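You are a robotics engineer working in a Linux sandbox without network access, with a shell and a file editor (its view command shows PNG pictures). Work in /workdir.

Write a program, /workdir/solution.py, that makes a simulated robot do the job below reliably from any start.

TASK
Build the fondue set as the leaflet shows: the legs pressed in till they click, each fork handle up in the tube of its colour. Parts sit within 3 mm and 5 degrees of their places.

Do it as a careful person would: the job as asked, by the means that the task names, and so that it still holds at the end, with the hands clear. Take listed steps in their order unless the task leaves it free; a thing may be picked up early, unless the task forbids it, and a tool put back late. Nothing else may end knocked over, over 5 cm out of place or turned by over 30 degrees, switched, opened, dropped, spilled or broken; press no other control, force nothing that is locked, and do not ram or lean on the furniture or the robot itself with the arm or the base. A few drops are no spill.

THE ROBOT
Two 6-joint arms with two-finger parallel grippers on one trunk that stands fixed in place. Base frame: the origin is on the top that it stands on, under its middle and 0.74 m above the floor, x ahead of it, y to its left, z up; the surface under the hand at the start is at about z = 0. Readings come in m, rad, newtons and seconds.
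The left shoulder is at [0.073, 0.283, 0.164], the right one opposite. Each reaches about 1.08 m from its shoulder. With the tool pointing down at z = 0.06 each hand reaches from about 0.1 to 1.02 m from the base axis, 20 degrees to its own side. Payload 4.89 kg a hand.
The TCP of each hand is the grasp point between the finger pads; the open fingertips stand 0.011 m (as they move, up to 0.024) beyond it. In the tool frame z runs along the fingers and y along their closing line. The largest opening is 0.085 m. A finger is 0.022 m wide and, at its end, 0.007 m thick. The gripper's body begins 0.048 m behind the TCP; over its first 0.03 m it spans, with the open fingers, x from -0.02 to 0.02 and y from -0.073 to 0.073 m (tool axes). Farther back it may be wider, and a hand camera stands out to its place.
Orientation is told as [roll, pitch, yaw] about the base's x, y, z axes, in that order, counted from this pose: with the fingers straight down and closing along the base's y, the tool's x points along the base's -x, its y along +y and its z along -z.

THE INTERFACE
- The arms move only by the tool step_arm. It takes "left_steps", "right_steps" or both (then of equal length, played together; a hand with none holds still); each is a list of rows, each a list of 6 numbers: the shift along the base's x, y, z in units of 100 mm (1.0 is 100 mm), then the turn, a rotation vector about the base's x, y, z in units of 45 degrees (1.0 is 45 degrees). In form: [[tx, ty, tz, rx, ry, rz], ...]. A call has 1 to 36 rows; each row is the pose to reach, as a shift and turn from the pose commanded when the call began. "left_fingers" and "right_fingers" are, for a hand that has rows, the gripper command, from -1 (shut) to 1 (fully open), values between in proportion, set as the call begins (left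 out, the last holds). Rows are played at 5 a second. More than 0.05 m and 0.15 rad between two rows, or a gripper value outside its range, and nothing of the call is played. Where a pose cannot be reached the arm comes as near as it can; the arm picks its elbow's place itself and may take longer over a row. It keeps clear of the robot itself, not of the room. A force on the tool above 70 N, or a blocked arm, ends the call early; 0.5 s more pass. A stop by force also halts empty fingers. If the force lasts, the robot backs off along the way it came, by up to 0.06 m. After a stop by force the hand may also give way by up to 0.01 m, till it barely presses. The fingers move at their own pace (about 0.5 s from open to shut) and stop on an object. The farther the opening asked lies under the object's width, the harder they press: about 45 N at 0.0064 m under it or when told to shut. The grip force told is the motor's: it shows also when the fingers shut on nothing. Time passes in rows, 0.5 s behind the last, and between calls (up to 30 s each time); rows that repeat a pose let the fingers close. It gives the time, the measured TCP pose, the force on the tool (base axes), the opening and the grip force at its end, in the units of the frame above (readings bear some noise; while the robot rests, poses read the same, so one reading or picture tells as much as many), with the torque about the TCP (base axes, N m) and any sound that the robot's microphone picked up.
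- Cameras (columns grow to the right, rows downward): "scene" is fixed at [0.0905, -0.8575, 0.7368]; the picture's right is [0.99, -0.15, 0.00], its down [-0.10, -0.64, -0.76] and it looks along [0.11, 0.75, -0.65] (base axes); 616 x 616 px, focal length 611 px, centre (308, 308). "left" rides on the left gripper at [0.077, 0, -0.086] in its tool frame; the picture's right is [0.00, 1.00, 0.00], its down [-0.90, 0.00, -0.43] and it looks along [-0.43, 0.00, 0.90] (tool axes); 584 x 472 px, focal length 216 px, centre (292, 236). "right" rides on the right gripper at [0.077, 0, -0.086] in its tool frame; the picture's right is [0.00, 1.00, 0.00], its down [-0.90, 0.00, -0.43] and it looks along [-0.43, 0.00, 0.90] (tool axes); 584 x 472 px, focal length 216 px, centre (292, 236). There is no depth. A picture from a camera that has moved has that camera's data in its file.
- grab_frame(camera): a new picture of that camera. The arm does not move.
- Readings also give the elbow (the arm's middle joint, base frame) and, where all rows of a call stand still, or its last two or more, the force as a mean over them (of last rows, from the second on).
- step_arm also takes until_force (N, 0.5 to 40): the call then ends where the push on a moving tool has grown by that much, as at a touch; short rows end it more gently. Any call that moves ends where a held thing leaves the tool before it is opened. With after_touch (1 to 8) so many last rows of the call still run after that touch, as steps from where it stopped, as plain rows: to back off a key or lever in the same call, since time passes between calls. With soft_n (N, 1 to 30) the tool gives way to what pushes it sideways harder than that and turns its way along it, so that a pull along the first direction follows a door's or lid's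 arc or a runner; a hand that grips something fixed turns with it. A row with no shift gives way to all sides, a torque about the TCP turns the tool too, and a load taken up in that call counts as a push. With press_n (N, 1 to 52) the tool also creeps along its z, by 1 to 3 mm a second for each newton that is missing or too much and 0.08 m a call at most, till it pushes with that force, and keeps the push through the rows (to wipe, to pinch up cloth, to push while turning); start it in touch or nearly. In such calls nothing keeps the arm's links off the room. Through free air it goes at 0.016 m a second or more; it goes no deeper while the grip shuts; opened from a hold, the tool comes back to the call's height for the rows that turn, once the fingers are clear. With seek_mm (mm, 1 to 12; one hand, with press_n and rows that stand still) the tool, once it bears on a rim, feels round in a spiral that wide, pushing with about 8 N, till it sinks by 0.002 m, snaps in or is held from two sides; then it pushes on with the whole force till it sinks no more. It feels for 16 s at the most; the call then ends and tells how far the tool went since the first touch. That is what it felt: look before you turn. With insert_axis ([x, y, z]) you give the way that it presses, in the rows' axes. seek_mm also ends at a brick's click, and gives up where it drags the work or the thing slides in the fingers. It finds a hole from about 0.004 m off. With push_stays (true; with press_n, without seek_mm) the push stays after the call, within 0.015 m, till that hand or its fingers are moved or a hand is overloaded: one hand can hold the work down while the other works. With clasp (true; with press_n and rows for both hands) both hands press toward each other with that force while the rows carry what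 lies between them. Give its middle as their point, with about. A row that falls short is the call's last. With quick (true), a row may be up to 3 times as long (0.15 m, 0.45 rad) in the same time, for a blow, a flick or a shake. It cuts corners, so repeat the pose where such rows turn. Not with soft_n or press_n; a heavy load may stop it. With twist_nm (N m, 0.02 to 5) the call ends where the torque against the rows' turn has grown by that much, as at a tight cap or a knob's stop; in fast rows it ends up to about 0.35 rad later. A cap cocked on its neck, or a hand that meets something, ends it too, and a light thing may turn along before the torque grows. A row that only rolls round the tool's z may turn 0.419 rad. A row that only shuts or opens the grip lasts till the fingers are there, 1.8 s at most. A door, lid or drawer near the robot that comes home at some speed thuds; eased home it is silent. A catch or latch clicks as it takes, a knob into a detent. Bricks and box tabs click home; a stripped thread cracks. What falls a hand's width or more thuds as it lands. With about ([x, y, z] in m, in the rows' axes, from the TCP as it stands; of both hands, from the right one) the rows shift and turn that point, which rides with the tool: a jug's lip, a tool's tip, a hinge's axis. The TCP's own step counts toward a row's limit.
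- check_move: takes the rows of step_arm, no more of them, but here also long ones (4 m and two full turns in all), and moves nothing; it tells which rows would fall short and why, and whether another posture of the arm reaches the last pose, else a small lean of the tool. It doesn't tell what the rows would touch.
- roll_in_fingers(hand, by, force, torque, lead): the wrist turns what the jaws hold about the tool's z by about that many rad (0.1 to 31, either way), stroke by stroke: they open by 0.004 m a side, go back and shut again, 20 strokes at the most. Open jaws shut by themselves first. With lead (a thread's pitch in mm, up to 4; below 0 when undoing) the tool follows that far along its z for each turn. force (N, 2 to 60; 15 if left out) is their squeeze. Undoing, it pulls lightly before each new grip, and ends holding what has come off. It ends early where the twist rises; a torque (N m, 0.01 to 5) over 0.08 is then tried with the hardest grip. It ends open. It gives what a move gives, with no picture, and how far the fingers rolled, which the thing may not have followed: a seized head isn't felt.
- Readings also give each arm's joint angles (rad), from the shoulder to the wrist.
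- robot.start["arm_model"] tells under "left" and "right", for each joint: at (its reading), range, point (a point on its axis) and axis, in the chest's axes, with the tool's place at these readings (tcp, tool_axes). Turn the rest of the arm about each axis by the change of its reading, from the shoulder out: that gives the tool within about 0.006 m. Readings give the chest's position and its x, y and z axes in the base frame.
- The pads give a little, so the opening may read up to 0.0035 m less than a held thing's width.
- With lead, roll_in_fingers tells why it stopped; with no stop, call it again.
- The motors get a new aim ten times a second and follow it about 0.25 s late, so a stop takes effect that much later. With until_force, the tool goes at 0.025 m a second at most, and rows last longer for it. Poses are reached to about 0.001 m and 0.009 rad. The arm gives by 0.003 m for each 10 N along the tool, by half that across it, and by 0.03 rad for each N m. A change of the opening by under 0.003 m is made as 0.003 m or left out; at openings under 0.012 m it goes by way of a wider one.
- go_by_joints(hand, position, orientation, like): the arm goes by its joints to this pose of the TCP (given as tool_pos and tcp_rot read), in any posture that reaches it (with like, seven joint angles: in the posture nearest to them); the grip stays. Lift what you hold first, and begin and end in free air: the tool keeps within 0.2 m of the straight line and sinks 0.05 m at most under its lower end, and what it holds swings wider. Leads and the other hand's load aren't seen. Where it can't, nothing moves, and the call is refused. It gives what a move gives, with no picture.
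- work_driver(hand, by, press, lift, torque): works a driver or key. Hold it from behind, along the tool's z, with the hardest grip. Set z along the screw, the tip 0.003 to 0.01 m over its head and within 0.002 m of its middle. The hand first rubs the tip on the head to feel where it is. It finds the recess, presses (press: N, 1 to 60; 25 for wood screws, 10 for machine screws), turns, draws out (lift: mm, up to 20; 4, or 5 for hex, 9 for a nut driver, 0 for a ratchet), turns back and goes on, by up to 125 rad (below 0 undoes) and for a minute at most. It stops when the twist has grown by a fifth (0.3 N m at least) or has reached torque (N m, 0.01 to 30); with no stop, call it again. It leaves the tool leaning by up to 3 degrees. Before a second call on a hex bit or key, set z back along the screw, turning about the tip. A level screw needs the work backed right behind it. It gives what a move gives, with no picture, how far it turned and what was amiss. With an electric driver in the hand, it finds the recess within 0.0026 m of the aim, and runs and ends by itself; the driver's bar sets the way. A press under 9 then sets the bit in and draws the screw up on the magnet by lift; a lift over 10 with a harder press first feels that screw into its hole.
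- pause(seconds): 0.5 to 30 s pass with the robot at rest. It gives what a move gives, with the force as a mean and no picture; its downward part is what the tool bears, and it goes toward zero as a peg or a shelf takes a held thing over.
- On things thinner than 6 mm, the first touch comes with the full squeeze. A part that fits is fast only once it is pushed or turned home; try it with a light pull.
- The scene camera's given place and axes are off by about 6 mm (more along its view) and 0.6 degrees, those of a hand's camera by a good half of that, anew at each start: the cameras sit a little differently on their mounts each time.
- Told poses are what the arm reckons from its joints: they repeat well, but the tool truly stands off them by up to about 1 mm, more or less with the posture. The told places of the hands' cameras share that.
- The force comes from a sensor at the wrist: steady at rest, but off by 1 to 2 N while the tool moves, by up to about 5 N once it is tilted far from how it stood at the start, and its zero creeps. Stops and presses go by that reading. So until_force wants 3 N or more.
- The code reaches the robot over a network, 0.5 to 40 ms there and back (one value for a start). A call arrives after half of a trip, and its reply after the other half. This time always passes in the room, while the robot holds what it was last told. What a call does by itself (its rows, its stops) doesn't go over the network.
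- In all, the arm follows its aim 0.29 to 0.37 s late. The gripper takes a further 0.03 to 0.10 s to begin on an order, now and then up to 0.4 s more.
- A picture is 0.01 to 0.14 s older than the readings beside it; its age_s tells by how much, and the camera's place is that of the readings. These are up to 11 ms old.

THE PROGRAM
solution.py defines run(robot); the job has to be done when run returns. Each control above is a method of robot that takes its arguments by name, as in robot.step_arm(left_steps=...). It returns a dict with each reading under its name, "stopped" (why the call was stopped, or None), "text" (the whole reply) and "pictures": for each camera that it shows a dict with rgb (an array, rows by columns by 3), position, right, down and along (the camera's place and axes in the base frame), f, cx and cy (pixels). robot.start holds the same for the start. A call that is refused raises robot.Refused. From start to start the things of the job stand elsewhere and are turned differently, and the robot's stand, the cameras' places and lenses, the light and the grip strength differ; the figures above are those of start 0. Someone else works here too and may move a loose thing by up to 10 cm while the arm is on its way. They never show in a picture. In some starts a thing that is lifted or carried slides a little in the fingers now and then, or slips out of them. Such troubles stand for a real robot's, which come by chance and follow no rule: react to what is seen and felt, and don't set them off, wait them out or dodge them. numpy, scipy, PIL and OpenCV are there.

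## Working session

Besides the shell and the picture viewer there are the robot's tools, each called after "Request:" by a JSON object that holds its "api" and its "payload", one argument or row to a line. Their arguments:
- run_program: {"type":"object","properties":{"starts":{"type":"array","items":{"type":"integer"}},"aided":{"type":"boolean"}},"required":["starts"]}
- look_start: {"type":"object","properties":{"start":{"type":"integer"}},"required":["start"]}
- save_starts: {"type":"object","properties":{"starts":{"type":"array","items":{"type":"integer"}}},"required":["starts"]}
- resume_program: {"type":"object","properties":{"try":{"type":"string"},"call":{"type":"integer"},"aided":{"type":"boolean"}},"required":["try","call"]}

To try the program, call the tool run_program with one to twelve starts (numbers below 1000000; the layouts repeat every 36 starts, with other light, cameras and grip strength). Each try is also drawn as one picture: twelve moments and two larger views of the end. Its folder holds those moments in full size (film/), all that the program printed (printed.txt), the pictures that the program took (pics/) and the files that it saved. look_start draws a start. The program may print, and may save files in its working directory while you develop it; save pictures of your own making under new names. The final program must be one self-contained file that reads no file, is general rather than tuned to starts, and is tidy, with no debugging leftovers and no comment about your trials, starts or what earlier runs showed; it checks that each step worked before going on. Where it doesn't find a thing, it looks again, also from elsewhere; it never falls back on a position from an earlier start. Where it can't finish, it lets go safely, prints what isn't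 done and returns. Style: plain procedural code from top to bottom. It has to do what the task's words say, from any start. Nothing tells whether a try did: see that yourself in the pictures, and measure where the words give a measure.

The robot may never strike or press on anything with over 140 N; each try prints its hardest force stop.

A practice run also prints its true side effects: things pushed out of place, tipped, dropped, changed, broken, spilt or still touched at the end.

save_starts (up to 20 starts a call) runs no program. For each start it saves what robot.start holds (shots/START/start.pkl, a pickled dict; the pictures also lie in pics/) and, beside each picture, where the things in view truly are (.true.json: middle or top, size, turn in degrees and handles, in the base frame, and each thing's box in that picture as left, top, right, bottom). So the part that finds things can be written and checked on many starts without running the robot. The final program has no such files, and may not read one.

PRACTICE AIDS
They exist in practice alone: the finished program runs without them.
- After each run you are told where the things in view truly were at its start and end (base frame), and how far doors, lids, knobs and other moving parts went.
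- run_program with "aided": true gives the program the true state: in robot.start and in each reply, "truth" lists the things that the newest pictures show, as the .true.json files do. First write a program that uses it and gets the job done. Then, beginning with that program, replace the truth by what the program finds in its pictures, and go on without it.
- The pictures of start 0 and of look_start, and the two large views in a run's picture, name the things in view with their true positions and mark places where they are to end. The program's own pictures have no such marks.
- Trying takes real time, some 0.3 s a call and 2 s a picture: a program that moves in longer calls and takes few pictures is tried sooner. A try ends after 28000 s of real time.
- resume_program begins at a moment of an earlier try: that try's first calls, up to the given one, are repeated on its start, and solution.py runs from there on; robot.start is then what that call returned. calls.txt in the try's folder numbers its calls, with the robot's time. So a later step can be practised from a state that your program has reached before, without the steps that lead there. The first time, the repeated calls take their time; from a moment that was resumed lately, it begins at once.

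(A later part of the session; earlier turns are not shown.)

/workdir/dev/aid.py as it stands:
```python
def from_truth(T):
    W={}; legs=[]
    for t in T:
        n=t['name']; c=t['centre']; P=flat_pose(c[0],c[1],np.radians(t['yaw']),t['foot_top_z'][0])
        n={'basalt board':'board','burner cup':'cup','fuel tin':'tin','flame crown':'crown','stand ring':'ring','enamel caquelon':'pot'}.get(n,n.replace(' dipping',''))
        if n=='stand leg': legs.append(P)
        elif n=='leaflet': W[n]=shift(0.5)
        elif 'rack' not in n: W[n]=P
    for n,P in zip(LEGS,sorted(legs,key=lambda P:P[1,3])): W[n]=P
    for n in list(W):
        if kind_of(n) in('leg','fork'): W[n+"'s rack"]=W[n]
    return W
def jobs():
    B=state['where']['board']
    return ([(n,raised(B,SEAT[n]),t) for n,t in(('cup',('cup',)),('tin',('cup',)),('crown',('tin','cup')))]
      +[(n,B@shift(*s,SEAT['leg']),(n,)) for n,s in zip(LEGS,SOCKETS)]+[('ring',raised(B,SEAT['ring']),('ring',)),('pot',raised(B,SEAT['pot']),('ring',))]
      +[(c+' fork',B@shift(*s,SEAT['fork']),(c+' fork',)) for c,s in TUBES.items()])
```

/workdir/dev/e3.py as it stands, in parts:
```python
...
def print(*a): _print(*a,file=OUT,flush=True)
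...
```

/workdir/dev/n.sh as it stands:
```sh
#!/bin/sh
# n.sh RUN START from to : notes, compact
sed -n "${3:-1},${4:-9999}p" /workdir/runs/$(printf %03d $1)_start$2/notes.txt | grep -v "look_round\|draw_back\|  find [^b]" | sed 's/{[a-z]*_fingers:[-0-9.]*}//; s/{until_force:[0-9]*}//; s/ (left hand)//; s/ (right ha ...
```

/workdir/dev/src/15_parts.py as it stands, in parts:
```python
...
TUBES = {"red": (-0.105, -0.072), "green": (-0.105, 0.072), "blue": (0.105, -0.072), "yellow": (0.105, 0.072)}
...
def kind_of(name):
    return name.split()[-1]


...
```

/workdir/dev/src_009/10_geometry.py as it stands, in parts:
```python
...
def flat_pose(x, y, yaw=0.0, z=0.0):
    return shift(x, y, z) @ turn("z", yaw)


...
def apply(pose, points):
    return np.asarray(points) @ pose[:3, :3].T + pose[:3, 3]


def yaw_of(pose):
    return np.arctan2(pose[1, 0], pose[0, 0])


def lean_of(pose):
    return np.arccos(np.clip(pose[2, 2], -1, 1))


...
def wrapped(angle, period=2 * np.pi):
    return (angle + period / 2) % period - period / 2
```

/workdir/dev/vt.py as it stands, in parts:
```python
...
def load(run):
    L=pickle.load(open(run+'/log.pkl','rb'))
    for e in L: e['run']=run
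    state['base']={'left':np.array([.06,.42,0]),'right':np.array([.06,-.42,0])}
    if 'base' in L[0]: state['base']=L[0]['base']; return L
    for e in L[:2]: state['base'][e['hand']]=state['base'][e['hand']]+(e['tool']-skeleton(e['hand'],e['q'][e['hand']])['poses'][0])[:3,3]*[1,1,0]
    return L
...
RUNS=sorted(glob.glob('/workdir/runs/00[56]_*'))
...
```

Request:
{"api": "run_program", "payload": {
  "starts": [36,37,38,39],
  "aided": true
}}

```text
start 36: the program crashed; ended at 1233 s after 641 calls; force stops 0; side effects: none; picture: runs/010_start36/film.png
truly, at the start (base frame, m): basalt board middle [0.359, -0.024, 0.036], turned -90.0 degrees; burner cup middle [0.209, -0.418, 0.012], turned 70.0 degrees; fuel tin middle [0.125, 0.031, 0.016], turned -59.0 degrees; flame crown middle [0.114, -0.153, 0.009], turned -116.0 degrees; stand ring middle [0.443, 0.234, 0.005], turned -90.0 degrees; enamel caquelon middle [0.377, -0.283, 0.035], turned -98.0 degrees; green dipping fork middle [0.315, 0.384, 0.101], turned -73.0 degrees; blue dipping fork middle [0.367, 0.401, 0.101], turned -73.0 degrees; yellow dipping fork middle [0.42, 0.417, 0.101], turned -73.0 degrees; red dipping fork middle [0.473, 0.433, 0.101], turned -73.0 degrees; stand leg middle [0.177, 0.284, 0.057], turned 124.0 degrees; stand leg middle [0.207, 0.238, 0.057], turned 124.0 degrees; stand leg middle [0.238, 0.192, 0.057], turned 124.0 degrees; leaflet middle [0.596, -0.134, 0.133], turned -86.0 degrees; fork rack middle [0.394, 0.409, 0.016], turned 17.0 degrees; leg rack middle [0.207, 0.238, 0.016], turned -56.0 degrees
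truly, at the end (base frame, m): basalt board middle [0.36, -0.024, 0.036], turned -90.0 degrees; stand ring middle [0.36, -0.024, 0.109], turned -90.0 degrees; enamel caquelon middle [0.361, -0.024, 0.137], turned -88.0 degrees; green dipping fork middle [0.436, 0.078, 0.109], turned -132.0 degrees; blue dipping fork middle [0.367, 0.401, 0.101], turned -73.0 degrees; yellow dipping fork middle [0.432, -0.13, 0.109], turned 136.0 degrees; red dipping fork middle [0.473, 0.433, 0.101], turned -73.0 degrees; stand leg middle [0.327, -0.081, 0.065], turned 78.0 degrees; stand leg middle [0.327, 0.033, 0.065], turned 144.0 degrees; leg rack middle [0.208, 0.237, 0.016], turned -56.0 degrees; fork rack middle [0.394, 0.409, 0.016], turned 17.0 degrees
Traceback (most recent call last):
  File "solution.py", line 1447, in run
    try: _run(_Proxy(robot))
         ~~~~^^^^^^^^^^^^^^^
  File "solution.py", line 1357, in run
    build()
    ~~~~~^^
  File "solution.py", line 1349, in build
    if all(do_stage(names) for names in STAGES):
       ~~~^^^^^^^^^^^^^^^^^^^^^^^^^^^^^^^^^^^^^
  File "solution.py", line 1349, in <genexpr>
    if all(do_stage(names) for names in STAGES):
           ~~~~~~~~^^^^^^^
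  File "solution.py", line 1325, in do_stage
    survey(names)
    ~~~~~~^^^^^^^
  File "solution.py", line 1413, in w
    t0=_time.process_time(); r=f(*a,**k); dt=_time.process_time()-t0
                               ~^^^^^^^^
  File "solution.py", line 1078, in survey
    views += look_round(hand, posture_now(hand)[0] if swing is None else swing, reach, [height] * 3)
             ~~~~~~~~~~^^^^^^^^^^^^^^^^^^^^^^^^^^^^^^^^^^^^^^^^^^^^^^^^^^^^^^^^^^^^^^^^^^^^^^^^^^^^^
  File "solution.py", line 1060, in look_round
    if travel(hand, vantage(hand, swing, reach, height, sixth), FULL_GAP):
       ~~~~~~^^^^^^^^^^^^^^^^^^^^^^^^^^^^^^^^^^^^^^^^^^^^^^^^^^^^^^^^^^^^
  File "solution.py", line 474, in travel
    return take_trip(hand, plan_trip(hand, [(poses, gap_of(hand) if load else FULL_GAP, load)]), gap)
  File "solution.py", line 469, in take_trip
    return follow(hand, trip[1], gap)
  File "solution.py", line 463, in follow
    return all(play(hand, [rows[k] for k in chunk], gap) for chunk in np.array_split(np.arange(len(rows)), calls))
  File "solution.py", line 463, in <genexpr>
    return all(play(hand, [rows[k] for k in chunk], gap) for chunk in np.array_split(np.arange(len(rows)), calls))
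               ~~~~^^^^^^^^^^^^^^^^^^^^^^^^^^^^^^^^^^^^^
  File "solution.py", line 434, in play
    reply = state["reading"] = state["robot"].step_arm(**options)
                               ~~~~~~~~~~~~~~~~~~~~~~~^^^^^^^^^^^
  File "solution.py", line 1382, in step_arm
    if s.n>_CAP or _time.process_time()>_CPU: raise RuntimeError('cap')
                                              ^^^^^^^^^^^^^^^^^^^^^^^^^
RuntimeError: cap

start 37: the program crashed; ended at 1270 s after 641 calls; force stops 0; side effects: none; picture: runs/010_start37/film.png
truly, at the start (base frame, m): basalt board middle [0.124, -0.192, 0.036], turned 93.0 degrees; burner cup middle [0.374, -0.135, 0.012], turned 63.0 degrees; fuel tin middle [0.234, -0.463, 0.016], turned -81.0 degrees; flame crown middle [0.463, -0.28, 0.009], turned -154.0 degrees; stand ring middle [0.372, 0.087, 0.005], turned -75.0 degrees; enamel caquelon middle [0.392, -0.52, 0.035], turned -2.0 degrees; green dipping fork middle [0.149, 0.292, 0.101], turned -100.0 degrees; blue dipping fork middle [0.204, 0.283, 0.101], turned -100.0 degrees; yellow dipping fork middle [0.258, 0.274, 0.101], turned -100.0 degrees; red dipping fork middle [0.31, 0.264, 0.101], turned -100.0 degrees; stand leg middle [0.208, 0.183, 0.057], turned 81.0 degrees; stand leg middle [0.199, 0.129, 0.057], turned 81.0 degrees; stand leg middle [0.19, 0.074, 0.057], turned 81.0 degrees; leaflet middle [0.629, -0.135, 0.133], turned -92.0 degrees
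truly, at the end (base frame, m): basalt board middle [0.124, -0.192, 0.036], turned 93.0 degrees; stand ring middle [0.124, -0.192, 0.109], turned -147.0 degrees; enamel caquelon middle [0.125, -0.192, 0.137], turned -86.0 degrees; green dipping fork middle [0.15, 0.293, 0.101], turned -99.0 degrees; blue dipping fork middle [0.19, -0.083, 0.109], turned -113.0 degrees; yellow dipping fork middle [0.043, -0.089, 0.109], turned -67.0 degrees; red dipping fork middle [0.31, 0.264, 0.101], turned -100.0 degrees; stand leg middle [0.058, -0.195, 0.065], turned 68.0 degrees; leg rack middle [0.199, 0.13, 0.016], turned -99.0 degrees; fork rack middle [0.231, 0.279, 0.016], turned -10.0 degrees
Traceback (most recent call last):
  File "solution.py", line 1447, in run
    try: _run(_Proxy(robot))
         ~~~~^^^^^^^^^^^^^^^
  File "solution.py", line 1357, in run
    build()
    ~~~~~^^
  File "solution.py", line 1349, in build
    if all(do_stage(names) for names in STAGES):
       ~~~^^^^^^^^^^^^^^^^^^^^^^^^^^^^^^^^^^^^^
  File "solution.py", line 1349, in <genexpr>
    if all(do_stage(names) for names in STAGES):
           ~~~~~~~~^^^^^^^
  File "solution.py", line 1330, in do_stage
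    if not take_trip(hand, trip, FULL_GAP):
           ~~~~~~~~~^^^^^^^^^^^^^^^^^^^^^^
  File "solution.py", line 469, in take_trip
    return follow(hand, trip[1], gap)
  File "solution.py", line 463, in follow
    return all(play(hand, [rows[k] for k in chunk], gap) for chunk in np.array_split(np.arange(len(rows)), calls))
  File "solution.py", line 463, in <genexpr>
    return all(play(hand, [rows[k] for k in chunk], gap) for chunk in np.array_split(np.arange(len(rows)), calls))
               ~~~~^^^^^^^^^^^^^^^^^^^^^^^^^^^^^^^^^^^^^
  File "solution.py", line 434, in play
    reply = state["reading"] = state["robot"].step_arm(**options)
                               ~~~~~~~~~~~~~~~~~~~~~~~^^^^^^^^^^^
  File "solution.py", line 1382, in step_arm
    if s.n>_CAP or _time.process_time()>_CPU: raise RuntimeError('cap')
                                              ^^^^^^^^^^^^^^^^^^^^^^^^^
RuntimeError: cap

start 38: the program crashed; ended at 1278 s after 641 calls; force stops 0; side effects: none; picture: runs/010_start38/film.png
truly, at the start (base frame, m): basalt board middle [0.284, 0.196, 0.036], turned -175.0 degrees; burner cup middle [0.152, -0.18, 0.012], turned -61.0 degrees; flame crown middle [0.122, -0.297, 0.009], turned -148.0 degrees; stand ring middle [0.436, 0.419, 0.005], turned -100.0 degrees; enamel caquelon middle [0.373, -0.111, 0.035], turned -17.0 degrees; green dipping fork middle [0.334, 0.614, 0.101], turned -103.0 degrees; blue dipping fork middle [0.387, 0.601, 0.101], turned -103.0 degrees; yellow dipping fork middle [0.441, 0.588, 0.101], turned -103.0 degrees; red dipping fork middle [0.495, 0.576, 0.101], turned -103.0 degrees; stand leg middle [0.219, 0.505, 0.057], turned 98.0 degrees; stand leg middle [0.227, 0.45,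 0.057], turned 98.0 degrees; stand leg middle [0.235, 0.396, 0.057], turned 98.0 degrees; leaflet middle [0.633, 0.04, 0.133], turned -96.0 degrees; fork rack middle [0.414, 0.595, 0.016], turned -13.0 degrees
truly, at the end (base frame, m): basalt board middle [0.284, 0.197, 0.036], turned -175.0 degrees; burner cup middle [0.284, 0.197, 0.028], turned -26.0 degrees; flame crown middle [0.283, 0.196, 0.049], turned -83.0 degrees; stand ring middle [0.283, 0.197, 0.109], turned -175.0 degrees; enamel caquelon middle [0.284, 0.197, 0.137], turned 5.0 degrees; green dipping fork middle [0.387, 0.706, 0.022], turned 8.0 degrees; blue dipping fork middle [0.382, 0.624, 0.1], turned -103.0 degrees; yellow dipping fork middle [0.436, 0.633, 0.1], turned -103.0 degrees; red dipping fork middle [0.383, 0.282, 0.109], turned 128.0 degrees; stand leg middle [0.289, 0.131, 0.065], turned 73.0 degrees; stand leg middle [0.224, 0.225, 0.065], turned -111.0 degrees; stand leg middle [0.338, 0.235, 0.065], turned 135.0 degrees; leaflet middle [0.633, 0.04, 0.133], turned -96.0 degrees
Traceback (most recent call last):
  File "solution.py", line 1447, in run
    try: _run(_Proxy(robot))
         ~~~~^^^^^^^^^^^^^^^
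  File "solution.py", line 1357, in run
    build()
    ~~~~~^^
  File "solution.py", line 1349, in build
    if all(do_stage(names) for names in STAGES):
       ~~~^^^^^^^^^^^^^^^^^^^^^^^^^^^^^^^^^^^^^
  File "solution.py", line 1349, in <genexpr>
    if all(do_stage(names) for names in STAGES):
           ~~~~~~~~^^^^^^^
  File "solution.py", line 1325, in do_stage
    survey(names)
    ~~~~~~^^^^^^^
  File "solution.py", line 1413, in w
    t0=_time.process_time(); r=f(*a,**k); dt=_time.process_time()-t0
                               ~^^^^^^^^
  File "solution.py", line 1078, in survey
    views += look_round(hand, posture_now(hand)[0] if swing is None else swing, reach, [height] * 3)
             ~~~~~~~~~~^^^^^^^^^^^^^^^^^^^^^^^^^^^^^^^^^^^^^^^^^^^^^^^^^^^^^^^^^^^^^^^^^^^^^^^^^^^^^
  File "solution.py", line 1060, in look_round
    if travel(hand, vantage(hand, swing, reach, height, sixth), FULL_GAP):
       ~~~~~~^^^^^^^^^^^^^^^^^^^^^^^^^^^^^^^^^^^^^^^^^^^^^^^^^^^^^^^^^^^^
  File "solution.py", line 474, in travel
    return take_trip(hand, plan_trip(hand, [(poses, gap_of(hand) if load else FULL_GAP, load)]), gap)
  File "solution.py", line 469, in take_trip
    return follow(hand, trip[1], gap)
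  File "solution.py", line 463, in follow
    return all(play(hand, [rows[k] for k in chunk], gap) for chunk in np.array_split(np.arange(len(rows)), calls))
  File "solution.py", line 463, in <genexpr>
    return all(play(hand, [rows[k] for k in chunk], gap) for chunk in np.array_split(np.arange(len(rows)), calls))
               ~~~~^^^^^^^^^^^^^^^^^^^^^^^^^^^^^^^^^^^^^
  File "solution.py", line 434, in play
    reply = state["reading"] = state["robot"].step_arm(**options)
                               ~~~~~~~~~~~~~~~~~~~~~~~^^^^^^^^^^^
  File "solution.py", line 1382, in step_arm
    if s.n>_CAP or _time.process_time()>_CPU: raise RuntimeError('cap')
                                              ^^^^^^^^^^^^^^^^^^^^^^^^^
RuntimeError: cap

start 39: the program ran to its end; ended at 1187 s after 599 calls; force stops 0; side effects: none; picture: runs/010_start39/film.png
truly, at the start (base frame, m): basalt board middle [0.365, -0.033, 0.036], turned -9.0 degrees; fuel tin middle [0.405, -0.2, 0.016], turned -130.0 degrees; flame crown middle [0.211, -0.439, 0.009], turned -133.0 degrees; stand ring middle [0.321, 0.207, 0.005], turned -83.0 degrees; enamel caquelon middle [0.414, -0.358, 0.035], turned 78.0 degrees; green dipping fork middle [0.275, 0.452, 0.101], turned -121.0 degrees; blue dipping fork middle [0.322, 0.424, 0.101], turned -121.0 degrees; yellow dipping fork middle [0.369, 0.396, 0.101], turned -121.0 degrees; red dipping fork middle [0.417, 0.368, 0.101], turned -121.0 degrees; stand leg middle [0.165, 0.267, 0.057], turned 80.0 degrees; stand leg middle [0.156, 0.213, 0.057], turned 80.0 degrees; stand leg middle [0.146, 0.159, 0.057], turned 80.0 degrees; leaflet middle [0.627, -0.056, 0.133], turned -91.0 degrees; fork rack middle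 [0.346, 0.41, 0.016], turned -31.0 degrees; leg rack middle [0.156, 0.213, 0.016], turned -100.0 degrees
truly, at the end (base frame, m): basalt board middle [0.365, -0.033, 0.036], turned -9.0 degrees; burner cup middle [0.365, -0.033, 0.028], turned -77.0 degrees; flame crown middle [0.365, -0.033, 0.049], turned -112.0 degrees; stand ring middle [0.365, -0.032, 0.109], turned -129.0 degrees; enamel caquelon middle [0.365, -0.033, 0.137], turned 169.0 degrees; green dipping fork middle [0.374, 0.53, 0.022], turned 120.0 degrees; blue dipping fork middle [0.456, -0.121, 0.109], turned 170.0 degrees; yellow dipping fork middle [0.48, 0.026, 0.109], turned -160.0 degrees; red dipping fork middle [0.397, 0.361, 0.101], turned -138.0 degrees; stand leg middle [0.416, -0.075, 0.065], turned 50.0 degrees; stand leg middle [0.303, -0.056, 0.065], turned 71.0 degrees; fork rack middle [0.343, 0.421, 0.016], turned -46.0 degrees
Not done, these parts are not in place: red fork, green fork
```

```bash
cd /workdir; python3 dev/s.py 10
```

```text
36 n=640 t=1233.2 cpu 98.25 S@1 r|cup:l12 slid|tin:l slid|cro:l slid|fir:r STOP@146|sec:l|thi:r STOP@216|rin:l|pot:r STOP@279|gre:l FAIL@290|gre:l FAIL@319|gre:l none FAIL@338 S@352 r|gre:r none FAIL@370 S@374 r|gre:r err6.3,10.3 err0.2,-4.4 FAIL@391 S@400 r|gre:r err10.5,4.1 err4.4,0.6 FAIL@418 S@427 r|gre:r err11.1,-1.0 err7.0,0.2 FAIL@444 S@453 r|gre:l none FAIL@470 S@474 r r r r|yel:l none FAIL@527 S@538 r r r r|yel:l FAIL@592 S@621 r|gre:l none FAIL@638 S@642 r r r r|yel:l S@709 r|gre:r err8.4,-7.0 err3.8,-2.7 err2.1,-1.2 FAIL@725|gre:r err1.7,3.0 FAIL@741 S@750 r|gre:r err32.3,6.6 err11.2,0.7 FAIL@768 S@777 r|gre:l none FAIL@793 S@797 r Traceback (most recent call last):@811
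37 n=641 t=1270.1 cpu 108.1 S@1 r|cup:l err2.1,0.0 seek|tin:l12 slid|cro:l slid|thi:l|fir:l|sec:l err2.2,-0.4 seek|rin:l slid|pot:l24 FAIL@257|pot:r STOP@306 FAIL@286|pot:l|blu:l12 FAIL@347|blu:r|yel:r STOP@418 FAIL@399|yel:r FAIL@428|yel:r err3.2,-6.6 err3.2,-6.5 none FAIL@447 S@459 r|yel:l none FAIL@476 S@480 r|yel:l err-2.7,45.9 none FAIL@497 S@506 r r r|yel:l12 err-22.1,-0.8 FAIL@545 S@554 r r r|yel:r none FAIL@594 S@598 r r r|yel:r none FAIL@637 S@641 r r r|yel:l none FAIL@681 S@685 r|yel:l none FAIL@701 S@705 r r r|yel:r none FAIL@744 S@748 r|yel:l none FAIL@767 S@771 r r r Traceback (most recent call last):@810
38 n=640 t=1278.1 cpu 120.2 S@1 r|cup:r slid|tin:r STOP@83 short@94|cro:l slid|fir:l24|sec:l12 seek|thi:l12 slid|rin:l slid|pot:l|gre:l err-2.4,-4.4 FAIL@289|gre:l none FAIL@306 S@310 r r r r|red:l FAIL@364 S@373 r r r r|red:l err-5.6,5.6 err-5.9,6.0 err-5.4,5.1 FAIL@427 S@443 r r r r|red:l slid FAIL@497 S@526 r r|gre:l none FAIL@555 S@559 r r r r|red:l S@626 r r r r|yel:l FAIL@675 S@684 r r r r|yel:l err-3.1,2.1 err-6.6,5.0 FAIL@734 S@743 r Traceback (most recent call last):@759
39 n=599 t=1186.7 cpu 107.7 S@1 r|cup:r24 slid|tin:r slid STOP@84|cro:r24 STOP@111|fir:r STOP@142|thi:r seek|sec:l|rin:l none FAIL@229 S@238 r|rin:r slid slid STOP@278|pot:r STOP@305|yel:l err-4.5,-0.6 FAIL@317|yel:l FAIL@346|yel:r FAIL@366|yel:r|blu:l|gre:l12 none FAIL@435 S@439 r|gre:l err4.5,-5.4 seek seek seek seek FAIL@454 S@516 r|gre:l none FAIL@532 S@536 r|gre:l none FAIL@552 S@556 r|gre:l err225.8,84.3 err223.1,78.3 FAIL@571 S@580 r|gre:l none FAIL@595 S@599 r|gre:l none FAIL@614 S@618 r|gre:l none FAIL@633 S@637 r|gre:l12 none FAIL@652 S@656 r|gre:l err225.6,83.6 err224.7,77.6 FAIL@671 S@680 r|gre:l none FAIL@695 S@699 r|gre:l none FAIL@714 S@718 r|gre:l none FAIL@733 S@737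 r|gre:l none FAIL@753 S@757 r|gre:l36 err223.5,68.9 err203.0,45.3 FAIL@773
```

```bash
cd /workdir; sh dev/n.sh 10 36 290 352; echo; sh dev/n.sh 10 38 289 310; sh dev/n.sh 10 38 364 373;  echo; sh dev/n.sh 10 39 435 500
```

```text
>>> install [green fork left <0.0 0.0 174.2 y-150.0 l180.0>]
locate green fork v60 score 0.72 <315.4 384.6 8.0 y-0.0 l0.4> ERR -0.1 0.3 -0.5
#209 grip:1155 l t=409.4 p=[0.3153 0.3847 0.2425] F=[0.0 0.1 0.2] g=0.0336  
#210 grip:1156 l t=413.2 p=[0.3156 0.3848 0.1827] F=[0.2 0.0 0.1] g=0.0336  
locate green fork v61 score 0.49 <314.9 384.4 8.1 y-0.0 l0.6> ERR 0.5 1.2 -0.4
#212 grip:1160 l t=415.1 p=[0.3157 0.3847 0.1828] F=[-0.2 -0.1 2.5] g=0.0129  
top green fork v62 score 0.50 <314.9 384.7 8.1 y-0.0 l0.1> ERR -0.2 -0.4 -0.4
#214 grip:1171 l t=416.6 p=[0.3156 0.3847 0.1828] F=[0.0 0.1 -0.2] g=0.0129  
grip [green fork left <0.0 0.0 174.2 y-150.0 l180.0>] -> <0.3 0.1 174.7 y-150.1 l179.7>  
#215 lift_out:1178 l t=418.9 p=[0.3158 0.3849 0.2121] F=[0.8 -0.2 -0.5] g=0.0129  
#216 lift_out:1182 l t=420.4 p=[0.316 0.3847 0.2528] F=[-0.3 -0.7 -1.6] g=0.0129  
lift_out [green fork left] -> True  
#218 carry:1197 l t=423.7 p=[0.4339 0.0796 0.2656] F=[0.3 0.3 -0.8] g=0.0129  
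held_pose green fork v64 score 0.81 -> 0.81  <432.3 81.0 90.9 y-60.3 l0.3> ERR 0.8 -0.3 0.4 tilt 1
board v64 True score 0.32 share 0.26 ERR 0.4 -0.4 -0.3 yaw -0.1
#220 put:1225 l t=425.6 p=[0.4326 0.0803 0.2509] F=[0.7 -0.6 -0.5] g=0.0129  
held_pose green fork v65 score 0.81 -> 0.81  <431.6 80.5 76.2 y-60.3 l0.2> ERR -0.3 -0.2 -0.3
board v65 True score 0.31 share 0.27 ERR 1.1 -0.2 -0.3 yaw -0.2
#222 put:1225 l t=427.0 p=[0.4329 0.0793 0.2509] F=[0.2 -1.2 -0.4] g=0.0129  
#223 lower:1205 l t=434.2 p=[0.4332 0.0794 0.1906] F=[0.3 -0.5 1.4] g=0.0129  ['stopped in row 34
lower [green fork left <433.2 79.8 190.7 y149.8 l179.7>] -> True  
put [green fork left <0.3 0.1 174.7 y-150.1 l179.7>] -> True  
#224 let_go:1133 l t=435.9 p=[0.4332 0.0794 0.1905] F=[0.2 -0.6 0.6] g=0.0345  
#225 rise:1129 l t=437.6 p=[0.4327 0.08 0.2605] F=[0.0 -0.3 -0.8] g=0.0345  
board v66 True score 0.29 share 0.26 ERR 1.1 -0.0 -0.3 yaw -0.2
locate green fork v66 score 0.56 <432.2 81.3 16.0 y-90.2 l3.0> ERR 0.4 -0.3 -0.6 tilt 3
check_place [green fork left] -> False  
<<< install  -> False  (1.3s)
#227 do_stage:1330 l t=442.7 p=[0.4323 0.0804 0.2604] F=[0.5 -0.4 -0.2] g=0.0849  
>>> install [green fork left <0.0 0.0 174.2 y105.0 l180.0>]
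board v67 True score 0.44 share 0.36 ERR 0.4 -0.6 -0.3 yaw -0.2
locate green fork v67 score 0.57 <431.5 80.7 16.0 y-90.2 l2.7> ERR 0.1 -0.3 -0.6 tilt 3
check_place [green fork left] -> False  
locate green fork v68 score 0.57 <431.5 80.8 16.0 y-90.2 l2.7> ERR 0.1 -0.2 -0.6 tilt 3
#230 grip:1155 l t=444.7 p=[0.432 0.0812 0.2501] F=[1.0 -1.2 0.7] g=0.0345  
#231 grip:1156 l t=448.2 p=[0.4319 0.0806 0.1907] F=[0.3 -0.2 0.3] g=0.0345  
locate green fork v69 score 0.57 <431.5 80.8 16.0 y-90.2 l2.6> ERR 0.2 0.0 -0.6 tilt 3
#233 grip:1160 l t=450.3 p=[0.4319 0.0806 0.1909] F=[-0.3 -0.4 1.4] g=0.0129  
top green fork v70 score 0.41 <431.6 80.2 16.0 y-90.2 l0.7> ERR 0.4 -0.1 -0.5
#235 grip:1171 l t=451.8 p=[0.4305 0.0792 0.191] F=[0.4 -0.4 -0.4] g=0.0129  
grip [green fork left <0.0 0.0 174.2 y105.0 l180.0>] -> <0.3 -0.1 174.9 y105.2 l179.6>  
#236 let_go:1133 l t=453.5 p=[0.4305 0.0791 0.191] F=[0.6 -0.8 -1.0] g=0.0345  
#237 rise:1129 l t=455.2 p=[0.4302 0.0792 0.2606] F=[0.3 -0.3 -0.3] g=0.0345  
board v71 True score 0.38 share 0.32 ERR 0.5 -0.4 -0.3 yaw -0.2
locate green fork v71 score 0.64 <432.4 80.8 16.0 y-90.1 l3.4> ERR 0.2 -0.6 -0.6 tilt 4
check_place [green fork left] -> False  
<<< install  -> False  
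#239 do_stage:1330 l t=459.9 p=[0.4317 0.0804 0.2601] F=[0.4 -0.4 -0.9] g=0.0852  
>>> install [green fork left <0.0 0.0 174.2 y-135.0 l180.0>]
board v72 True score 0.31 share 0.26 ERR 0.1 -0.5 -0.3 yaw -0.2
locate green fork v72 score 0.50 <432.1 80.7 16.0 y-90.1 l3.4> ERR -0.5 -0.3 -0.6 tilt 4
check_place [green fork left] -> False  
locate green fork v73 score 0.50 <432.2 80.8 16.0 y-90.1 l3.5> ERR -0.5 -0.2 -0.6 tilt 4
#242 grip:1155 l t=461.9 p=[0.4318 0.0803 0.2501] F=[0.6 -0.1 -0.2] g=0.0336  
#243 grip:1156 l t=465.4 p=[0.432 0.0803 0.1903] F=[0.8 -0.9 -0.2] g=0.0336  
locate green fork v74 score 0.40 <432.3 80.7 16.1 y-90.1 l3.4> ERR -0.5 0.1 -0.6 tilt 4
#245 grip:1160 l t=467.3 p=[0.432 0.0803 0.1905] F=[1.2 -0.7 0.1] g=0.0129  
top green fork v75 None
#247 let_go:1133 l t=469.2 p=[0.432 0.0803 0.1905] F=[0.9 -0.9 -0.7] g=0.0345  
#248 rise:1129 l t=470.9 p=[0.4318 0.0805 0.26] F=[0.2 -0.9 -0.7] g=0.0345  
grip [green fork left <0.0 0.0 174.2 y-135.0 l180.0>] -> None  
<<< install  -> False  
>>> survey [[red fork green fork blue fork yellow fork]]

>>> install [green fork left <0.0 0.0 174.2 y-120.0 l180.0>]
locate green fork v60 score 0.78 <333.9 613.0 8.0 y-0.0 l0.2> ERR -0.4 -1.2 -0.5
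#208 grip:1155 l t=417.0 p=[0.3339 0.6131 0.242] F=[-0.3 -0.4 -0.3] g=0.0344  
#209 grip:1156 l t=420.5 p=[0.3344 0.6132 0.1818] F=[0.0 -0.4 -0.1] g=0.0344  
locate green fork v61 score 0.62 <333.5 613.1 8.0 y-0.0 l0.1> ERR -0.6 -1.1 -0.5
#211 grip:1160 l t=422.4 p=[0.3343 0.6132 0.1819] F=[-0.2 -0.4 0.1] g=0.0127  
top green fork v62 score 0.30 <334.0 613.6 8.0 y-0.0 l3.4> ERR -2.4 -4.4 -0.6
#213 grip:1171 l t=424.8 p=[0.3386 0.6217 0.1824] F=[-1.2 -1.2 2.5] g=0.0127  
grip [green fork left <0.0 0.0 174.2 y-120.0 l180.0>] -> <0.5 0.8 173.9 y-119.9 l176.8>  
#214 lift_out:1178 l t=427.1 p=[0.339 0.6215 0.2114] F=[-0.7 -0.1 -3.5] g=0.0127  
#215 lift_out:1182 l t=428.6 p=[0.3385 0.6212 0.2516] F=[-0.5 -0.3 -3.4] g=0.0127  
#217 lift_out:1188 l t=432.2 p=[0.3387 0.6225 0.2047] F=[-0.6 0.0 0.7] g=0.0127  ['stopped in row 15
#218 let_go:1133 l t=433.9 p=[0.3387 0.6225 0.2047] F=[-0.5 -0.3 -0.1] g=0.0344  
#219 rise:1129 l t=435.7 p=[0.3384 0.6223 0.2749] F=[-0.5 0.1 -0.6] g=0.0344  
lift_out [green fork left] -> None  
<<< install  -> False  
#220 do_stage:1330 l t=439.3 p=[0.3334 0.6127 0.252] F=[0.3 0.0 -0.3] g=0.0853  
>>> install [green fork left <0.0 0.0 174.2 y150.0 l180.0>]
locate green fork v64 None
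grip [green fork left <0.0 0.0 174.2 y150.0 l180.0>] -> None  
<<< install  -> False  
>>> survey [[red fork green fork blue fork yellow fork]]
>>> install [red fork left <0.0 0.0 174.2 y-135.0 l180.0>]
locate red fork v89 score 0.82 <496.7 636.0 8.6 y0.2 l4.8> ERR -0.7 -0.8 0.8 tilt 5
#275 grip:1155 l t=554.4 p=[0.4953 0.6368 0.2428] F=[-0.5 -0.3 -0.6] g=0.034  
#276 grip:1156 l t=556.7 p=[0.496 0.6371 0.2153] F=[-0.4 -0.5 1.3] g=0.034  ['stopped in row 9
locate red fork v90 score 0.79 <496.5 636.3 9.2 y0.4 l4.7> ERR -0.9 -0.6 1.4 tilt 5
#278 let_go:1133 l t=558.4 p=[0.496 0.637 0.2155] F=[-0.3 -0.8 0.9] g=0.034  
#279 rise:1129 l t=560.1 p=[0.4955 0.6366 0.285] F=[0.0 -0.5 -0.9] g=0.034  
grip [red fork left <0.0 0.0 174.2 y-135.0 l180.0>] -> None  
<<< install  -> False  
>>> survey [[red fork green fork blue fork yellow fork]]

>>> install [green fork left <0.0 0.0 173.7 y-135.0 l168.0>]
locate green fork v97 None
grip [green fork left <0.0 0.0 173.7 y-135.0 l168.0>] -> None  
<<< install  -> False  
>>> survey [[red fork green fork blue fork yellow fork]]
find board [0.3363 <364.3 -33.0 0.0 y-9.3 l0.0>]
find_things [[v98 v99 v100 v101 v102 v103]] -> None  
<<< survey  -> None  (2.1s)
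#322 do_stage:1330 l t=618.9 p=[0.2878 0.4761 0.2523] F=[0.6 0.3 0.6] g=0.0848  
>>> install [green fork left <0.0 0.0 174.2 y-45.0 l180.0>]
locate green fork v104 score 0.80 <292.0 475.0 8.2 y-0.0 l2.4> ERR -0.7 -0.4 -0.4 tilt 2
#324 grip:1155 l t=620.7 p=[0.2907 0.4751 0.2425] F=[0.4 0.1 0.3] g=0.0344  
#325 grip:1156 l t=624.3 p=[0.2919 0.4749 0.1828] F=[0.1 0.0 0.4] g=0.0344  
locate green fork v105 score 0.75 <292.3 474.9 8.3 y-0.0 l2.4> ERR -0.5 -0.4 -0.3 tilt 2
#327 grip:1160 l t=626.2 p=[0.2919 0.4749 0.1829] F=[0.3 0.2 0.8] g=0.0128  
top green fork v106 score 0.25 <291.6 475.4 8.3 y0.0 l3.0> ERR 4.5 -5.4 -0.3 tilt 2
#329 grip:1171 l t=628.5 p=[0.2866 0.4814 0.1836] F=[1.7 -1.4 3.1] g=0.0128  
grip [green fork left <0.0 0.0 174.2 y-45.0 l180.0>] -> <-1.0 0.2 174.6 y-45.2 l176.9>  
#330 lift_out:1178 l t=630.8 p=[0.2865 0.4816 0.2124] F=[0.2 0.4 -0.9] g=0.0128  
#331 lift_out:1182 l t=632.3 p=[0.2865 0.4816 0.2526] F=[0.0 0.2 -0.9] g=0.0128  
lift_out [green fork left] -> True  
#333 carry:1197 l t=635.8 p=[0.3709 0.2922 0.2647] F=[0.4 0.5 -0.2] g=0.0128  
#334 carry:1197 l t=638.9 p=[0.2781 0.0486 0.2652] F=[0.7 0.1 -0.1] g=0.0128  
held_pose green fork v108 score 0.37 -> 0.37  <272.1 55.8 90.9 y-174.1 l0.3> ERR -6.8 6.3 0.4 tilt 2
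board v108 True score 0.34 share 0.26 ERR -0.6 -0.2 -0.3 yaw -0.3
#336 put:1225 l t=640.6 p=[0.278 0.0487 0.25] F=[0.3 0.1 0.3] g=0.0128  
held_pose green fork v109 score 0.28 -> 0.28  <273.0 54.8 75.6 y-174.1 l0.3> ERR -7.4 5.9 0.1 tilt 2
board v109 True score 0.31 share 0.26 ERR -0.5 -0.5 -0.3 yaw -0.3
#338 put:1225 l t=641.9 p=[0.2788 0.0483 0.2508] F=[0.0 0.3 0.0] g=0.0128  
#339 lower:1205 l t=643.4 p=[0.2788 0.0484 0.2459] F=[0.1 0.2 1.0] g=0.0128  ['stopped in row 5
#340 lower:1207 l t=660.7 p=[0.2798 0.0472 0.2453] F=[-0.6 0.3 8.2] g=0.0128 {press_n:8 seek_mm:4} ['the left tool went since the first touch: [0.0012 -0.001 -0.0008]']
#341 rise:1129 l t=661.5 p=[0.2793 0.0476 0.2453] F=[0.2 0.0 2.8] g=0.0128  
#342 lower:1209 l t=662.6 p=[0.2796 0.0472 0.2453] F=[0.4 -0.2 0.4] g=0.0128  ['stopped in row 3
lower [green fork left <278.3 48.2 190.4 y140.6 l176.9>] -> False  
#343 rise:1129 l t=663.9 p=[0.2795 0.0473 0.2649] F=[0.3 -0.3 -0.7] g=0.0128  
#344 carry:1197 l t=665.0 p=[0.278 0.0486 0.2655] F=[0.5 -0.2 -0.4] g=0.0128  
held_pose green fork v110 score 0.39 -> 0.39  <272.3 55.0 91.1 y-174.0 l0.1> ERR -6.7 5.9 -0.4 tilt 2
board v110 True score 0.34 share 0.26 ERR -0.4 -0.4 -0.3 yaw -0.3
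#346 put:1225 l t=666.8 p=[0.2783 0.0485 0.2502] F=[0.0 0.0 0.1] g=0.0128  
held_pose green fork v111 score 0.30 -> 0.30  <272.6 54.9 75.8 y-174.0 l0.1> ERR -6.4 5.8 -0.7 tilt 2
board v111 True score 0.35 share 0.27 ERR -0.4 -0.3 -0.3 yaw -0.3
#348 put:1225 l t=668.1 p=[0.2783 0.0486 0.2502] F=[0.2 -0.3 0.1] g=0.0128  
#349 lower:1205 l t=669.7 p=[0.2782 0.0484 0.2452] F=[0.4 -0.1 1.0] g=0.0128  ['stopped in row 6
#350 lower:1207 l t=687.0 p=[0.279 0.0479 0.2443] F=[-0.5 0.4 7.5] g=0.0128 {press_n:8 seek_mm:4} ['the left tool went since the first touch: [0.0006 -0.0004 -0.0008]']
#351 rise:1129 l t=687.8 p=[0.279 0.0477 0.2443] F=[-0.1 0.1 2.8] g=0.0128  
#352 lower:1209 l t=688.9 p=[0.279 0.0476 0.2443] F=[0.2 -0.1 0.7] g=0.0128  ['stopped in row 3
lower [green fork left <278.4 48.5 190.4 y140.6 l176.9>] -> False  
#353 rise:1129 l t=690.2 p=[0.2785 0.0481 0.2652] F=[0.1 -0.2 -0.5] g=0.0128  
#354 carry:1197 l t=691.3 p=[0.2787 0.049 0.2656] F=[0.2 -0.1 -0.5] g=0.0128  
held_pose green fork v112 score 0.36 -> 0.36  <272.2 55.0 91.2 y-174.2 l0.2> ERR -6.4 6.1 -1.3 tilt 3
board v112 True score 0.31 share 0.26 ERR -0.5 -0.1 -0.3 yaw -0.3
#356 put:1225 l t=693.1 p=[0.2788 0.0489 0.2505] F=[0.4 -0.1 0.0] g=0.0128  
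held_pose green fork v113 score 0.33 -> 0.33  <272.3 54.9 76.1 y-174.2 l0.2> ERR -6.3 6.0 -1.4 tilt 3
board v113 True score 0.33 share 0.26 ERR -0.4 -0.5 -0.3 yaw -0.3
#358 put:1225 l t=694.4 p=[0.2787 0.0488 0.2505] F=[0.4 -0.3 0.0] g=0.0128  
#359 lower:1205 l t=696.1 p=[0.2781 0.0483 0.2444] F=[0.5 -0.4 1.0] g=0.0128  ['stopped in row 6
```

```bash
cd /workdir; cat > /tmp/t15.py <<'E'
exec(open('/workdir/dev/vt.py').read())
for r in RUNS+sorted(glob.glob('runs/009*')+glob.glob('runs/010*')):
    L=load(r); last={}
    for i,e in enumerate(L):
        if kind_of(e['tag'])!='fork' or not(e['tag'].startswith(('placed','after','check','done','put ','released'))): continue
        n=' '.join(e['tag'].split()[-2:]); T={t['name'].replace(' dipping',''):t for t in e['truth']}
        if n not in T or 'basalt board' not in T: continue
        b=T['basalt board']; s=apply(flat_pose(*b['centre'][:2],np.radians(b['yaw'])),[*TUBES[n.split()[0]],0]); t=T[n]
        d=(np.array(t['centre'])-s)[:2]*1000; a=np.degrees(np.arctan2(d[1],d[0])); ty=np.degrees(yaw_of(e['tool']))
        key=(round(d[0]),round(d[1]),t['tilt'])
        if last.get(n)==key: continue
        last[n]=key
        print(r[-7:],i,n[:3],'tilt',t['tilt'],'off %.1f'%np.linalg.norm(d),'fall-forkyaw %4.0f'%wrapped(a-t['yaw'],180),'fall-tool %4.0f'%wrapped(a-ty,360),'tool-fork %4.0f'%wrapped(ty-t['yaw'],180),'tool lean %.2f'%(180-np.degrees(lean_of(e['tool']))),'tcp-tube',(e['tool'][:2,3]-s[:2])*1000)
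print([e['tag'] for e in load(RUNS[1])[-8:]])
E
OPENBLAS_NUM_THREADS=1 python3 /tmp/t15.py
```

```text
start16 58 red tilt 0 off 0.3 fall-forkyaw   -0 fall-tool  -77 tool-fork   77 tool lean 0.32 tcp-tube [-0.15 -0.02]
start16 63 gre tilt 1 off 0.6 fall-forkyaw  -86 fall-tool   16 tool-fork   78 tool lean 0.44 tcp-tube [-0.5   0.03]
start16 68 blu tilt 3 off 4.5 fall-forkyaw   75 fall-tool   -1 tool-fork   75 tool lean 0.41 tcp-tube [-0.1  -0.53]
start16 73 yel tilt 3 off 4.2 fall-forkyaw  -71 fall-tool   31 tool-fork   78 tool lean 0.11 tcp-tube [-0.05 -0.48]
_start0 56 red tilt 3 off 4.2 fall-forkyaw  -15 fall-tool   75 tool-fork   90 tool lean 0.11 tcp-tube [-0.7  0.4]
_start0 61 gre tilt 3 off 4.1 fall-forkyaw  -74 fall-tool -164 tool-fork   90 tool lean 0.16 tcp-tube [-0.7 -0.2]
_start0 66 blu tilt 3 off 4.1 fall-forkyaw   74 fall-tool  -16 tool-fork  -90 tool lean 0.23 tcp-tube [-0.3 -0.7]
_start0 71 yel tilt 2 off 3.2 fall-forkyaw  -27 fall-tool -116 tool-fork   90 tool lean 0.16 tcp-tube [-0.8  0.2]
_start1 56 red tilt 25 off 11.7 fall-forkyaw   48 fall-tool  -36 tool-fork   84 tool lean 0.11 tcp-tube [-0.8  -0.71]
start13 56 red tilt 3 off 5.0 fall-forkyaw  -21 fall-tool -157 tool-fork  -44 tool lean 0.06 tcp-tube [-0.4  0.2]
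start13 61 gre tilt 3 off 5.0 fall-forkyaw   22 fall-tool  -83 tool-fork  -75 tool lean 12.03 tcp-tube [ 0.2 -0.2]
start13 66 blu tilt 3 off 3.2 fall-forkyaw  -19 fall-tool   11 tool-fork  -31 tool lean 0.41 tcp-tube [-0.1  0.1]
start13 71 yel tilt 3 off 4.1 fall-forkyaw   76 fall-tool  -59 tool-fork  -45 tool lean 0.26 tcp-tube [0.2 0.3]
_start2 50 red tilt 3 off 4.4 fall-forkyaw   19 fall-tool -117 tool-fork  -44 tool lean 0.29 tcp-tube [ 0.37 -0.18]
_start2 55 gre tilt 3 off 5.4 fall-forkyaw   21 fall-tool   51 tool-fork  -30 tool lean 0.29 tcp-tube [-0.18  0.07]
_start2 60 blu tilt 3 off 4.7 fall-forkyaw  -56 fall-tool  156 tool-fork  -32 tool lean 0.31 tcp-tube [-0.02 -0.27]
_start4 56 red tilt 1 off 1.6 fall-forkyaw   51 fall-tool  -68 tool-fork  -60 tool lean 0.16 tcp-tube [ 0.29 -0.25]
_start4 61 gre tilt 3 off 5.5 fall-forkyaw   67 fall-tool  101 tool-fork  -33 tool lean 0.11 tcp-tube [-0.22 -0.32]
_start4 66 blu tilt 3 off 3.9 fall-forkyaw  -22 fall-tool -156 tool-fork  -45 tool lean 0.24 tcp-tube [ 0.22 -0.18]
_start4 71 yel tilt 0 off 1.4 fall-forkyaw    9 fall-tool   55 tool-fork  -46 tool lean 0.31 tcp-tube [0.51 0.15]
_start9 56 red tilt 4 off 5.6 fall-forkyaw   63 fall-tool  138 tool-fork  -75 tool lean 0.29 tcp-tube [-0.01  0.27]
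_start9 61 gre tilt 3 off 3.0 fall-forkyaw   13 fall-tool -107 tool-fork  -60 tool lean 0.11 tcp-tube [-0.11  0.57]
_start9 66 blu tilt 0 off 0.3 fall-forkyaw   62 fall-tool  -59 tool-fork  -60 tool lean 0.23 tcp-tube [0.51 0.43]
_start9 71 yel tilt 3 off 4.8 fall-forkyaw  -73 fall-tool    1 tool-fork  -74 tool lean 0.29 tcp-tube [0.11 0.03]
start36 104 yel tilt 3 off 4.1 fall-forkyaw  -63 fall-tool -151 tool-fork   88 tool lean 2.44 tcp-tube [ 5.6 -1. ]
start36 66 gre tilt 3 off 4.5 fall-forkyaw   70 fall-tool  147 tool-fork  -77 tool lean 0.31 tcp-tube [ 1.7 -1. ]
start36 71 gre tilt 4 off 4.2 fall-forkyaw   -2 fall-tool -150 tool-fork  -32 tool lean 0.82 tcp-tube [-0.8 -1.8]
start36 171 yel tilt 2 off 4.5 fall-forkyaw   16 fall-tool -161 tool-fork   -2 tool lean 0.92 tcp-tube [ 1.6 -0.6]
start36 207 yel tilt 0 off 1.4 fall-forkyaw   -2 fall-tool -120 tool-fork  -62 tool lean 0.18 tcp-tube [1.4 0.5]
start37 80 blu tilt 3 off 4.7 fall-forkyaw   30 fall-tool  155 tool-fork   55 tool lean 12.61 tcp-tube [ 2.19 -2.42]
start37 85 blu tilt 1 off 0.9 fall-forkyaw   67 fall-tool  -34 tool-fork  -80 tool lean 0.76 tcp-tube [-0.61  0.18]
start37 92 yel tilt 3 off 4.9 fall-forkyaw  -16 fall-tool -146 tool-fork  -50 tool lean 0.21 tcp-tube [0.9  0.81]
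start37 97 yel tilt 3 off 4.1 fall-forkyaw   39 fall-tool  135 tool-fork   85 tool lean 0.85 tcp-tube [-2.   -0.19]
start38 149 red tilt 3 off 5.1 fall-forkyaw  -79 fall-tool   44 tool-fork   57 tool lean 1.82 tcp-tube [ 4.47 -0.78]
start38 191 red tilt 3 off 4.2 fall-forkyaw  -47 fall-tool   31 tool-fork  -78 tool lean 3.38 tcp-tube [5.47 9.12]
start39 74 yel tilt 3 off 4.8 fall-forkyaw  -54 fall-tool  170 tool-fork  -44 tool lean 3.22 tcp-tube [ 7.73 -4.49]
start39 79 yel tilt 3 off 4.3 fall-forkyaw   70 fall-tool   24 tool-fork   46 tool lean 0.40 tcp-tube [0.03 0.11]
start39 84 yel tilt 3 off 4.0 fall-forkyaw  -11 fall-tool   19 tool-fork  -30 tool lean 0.21 tcp-tube [0.23 0.11]
start39 89 yel tilt 3 off 4.3 fall-forkyaw   70 fall-tool  174 tool-fork   76 tool lean 0.41 tcp-tube [-0.07  0.81]
start39 96 blu tilt 0 off 1.5 fall-forkyaw   28 fall-tool   41 tool-fork  -14 tool lean 2.70 tcp-tube [ 5.86 -3.66]
['lifted blue fork', 'over blue fork', 'after blue fork', 'pick yellow fork', 'at yellow fork', 'lifted yellow fork', 'over yellow fork', 'after yellow fork']
```

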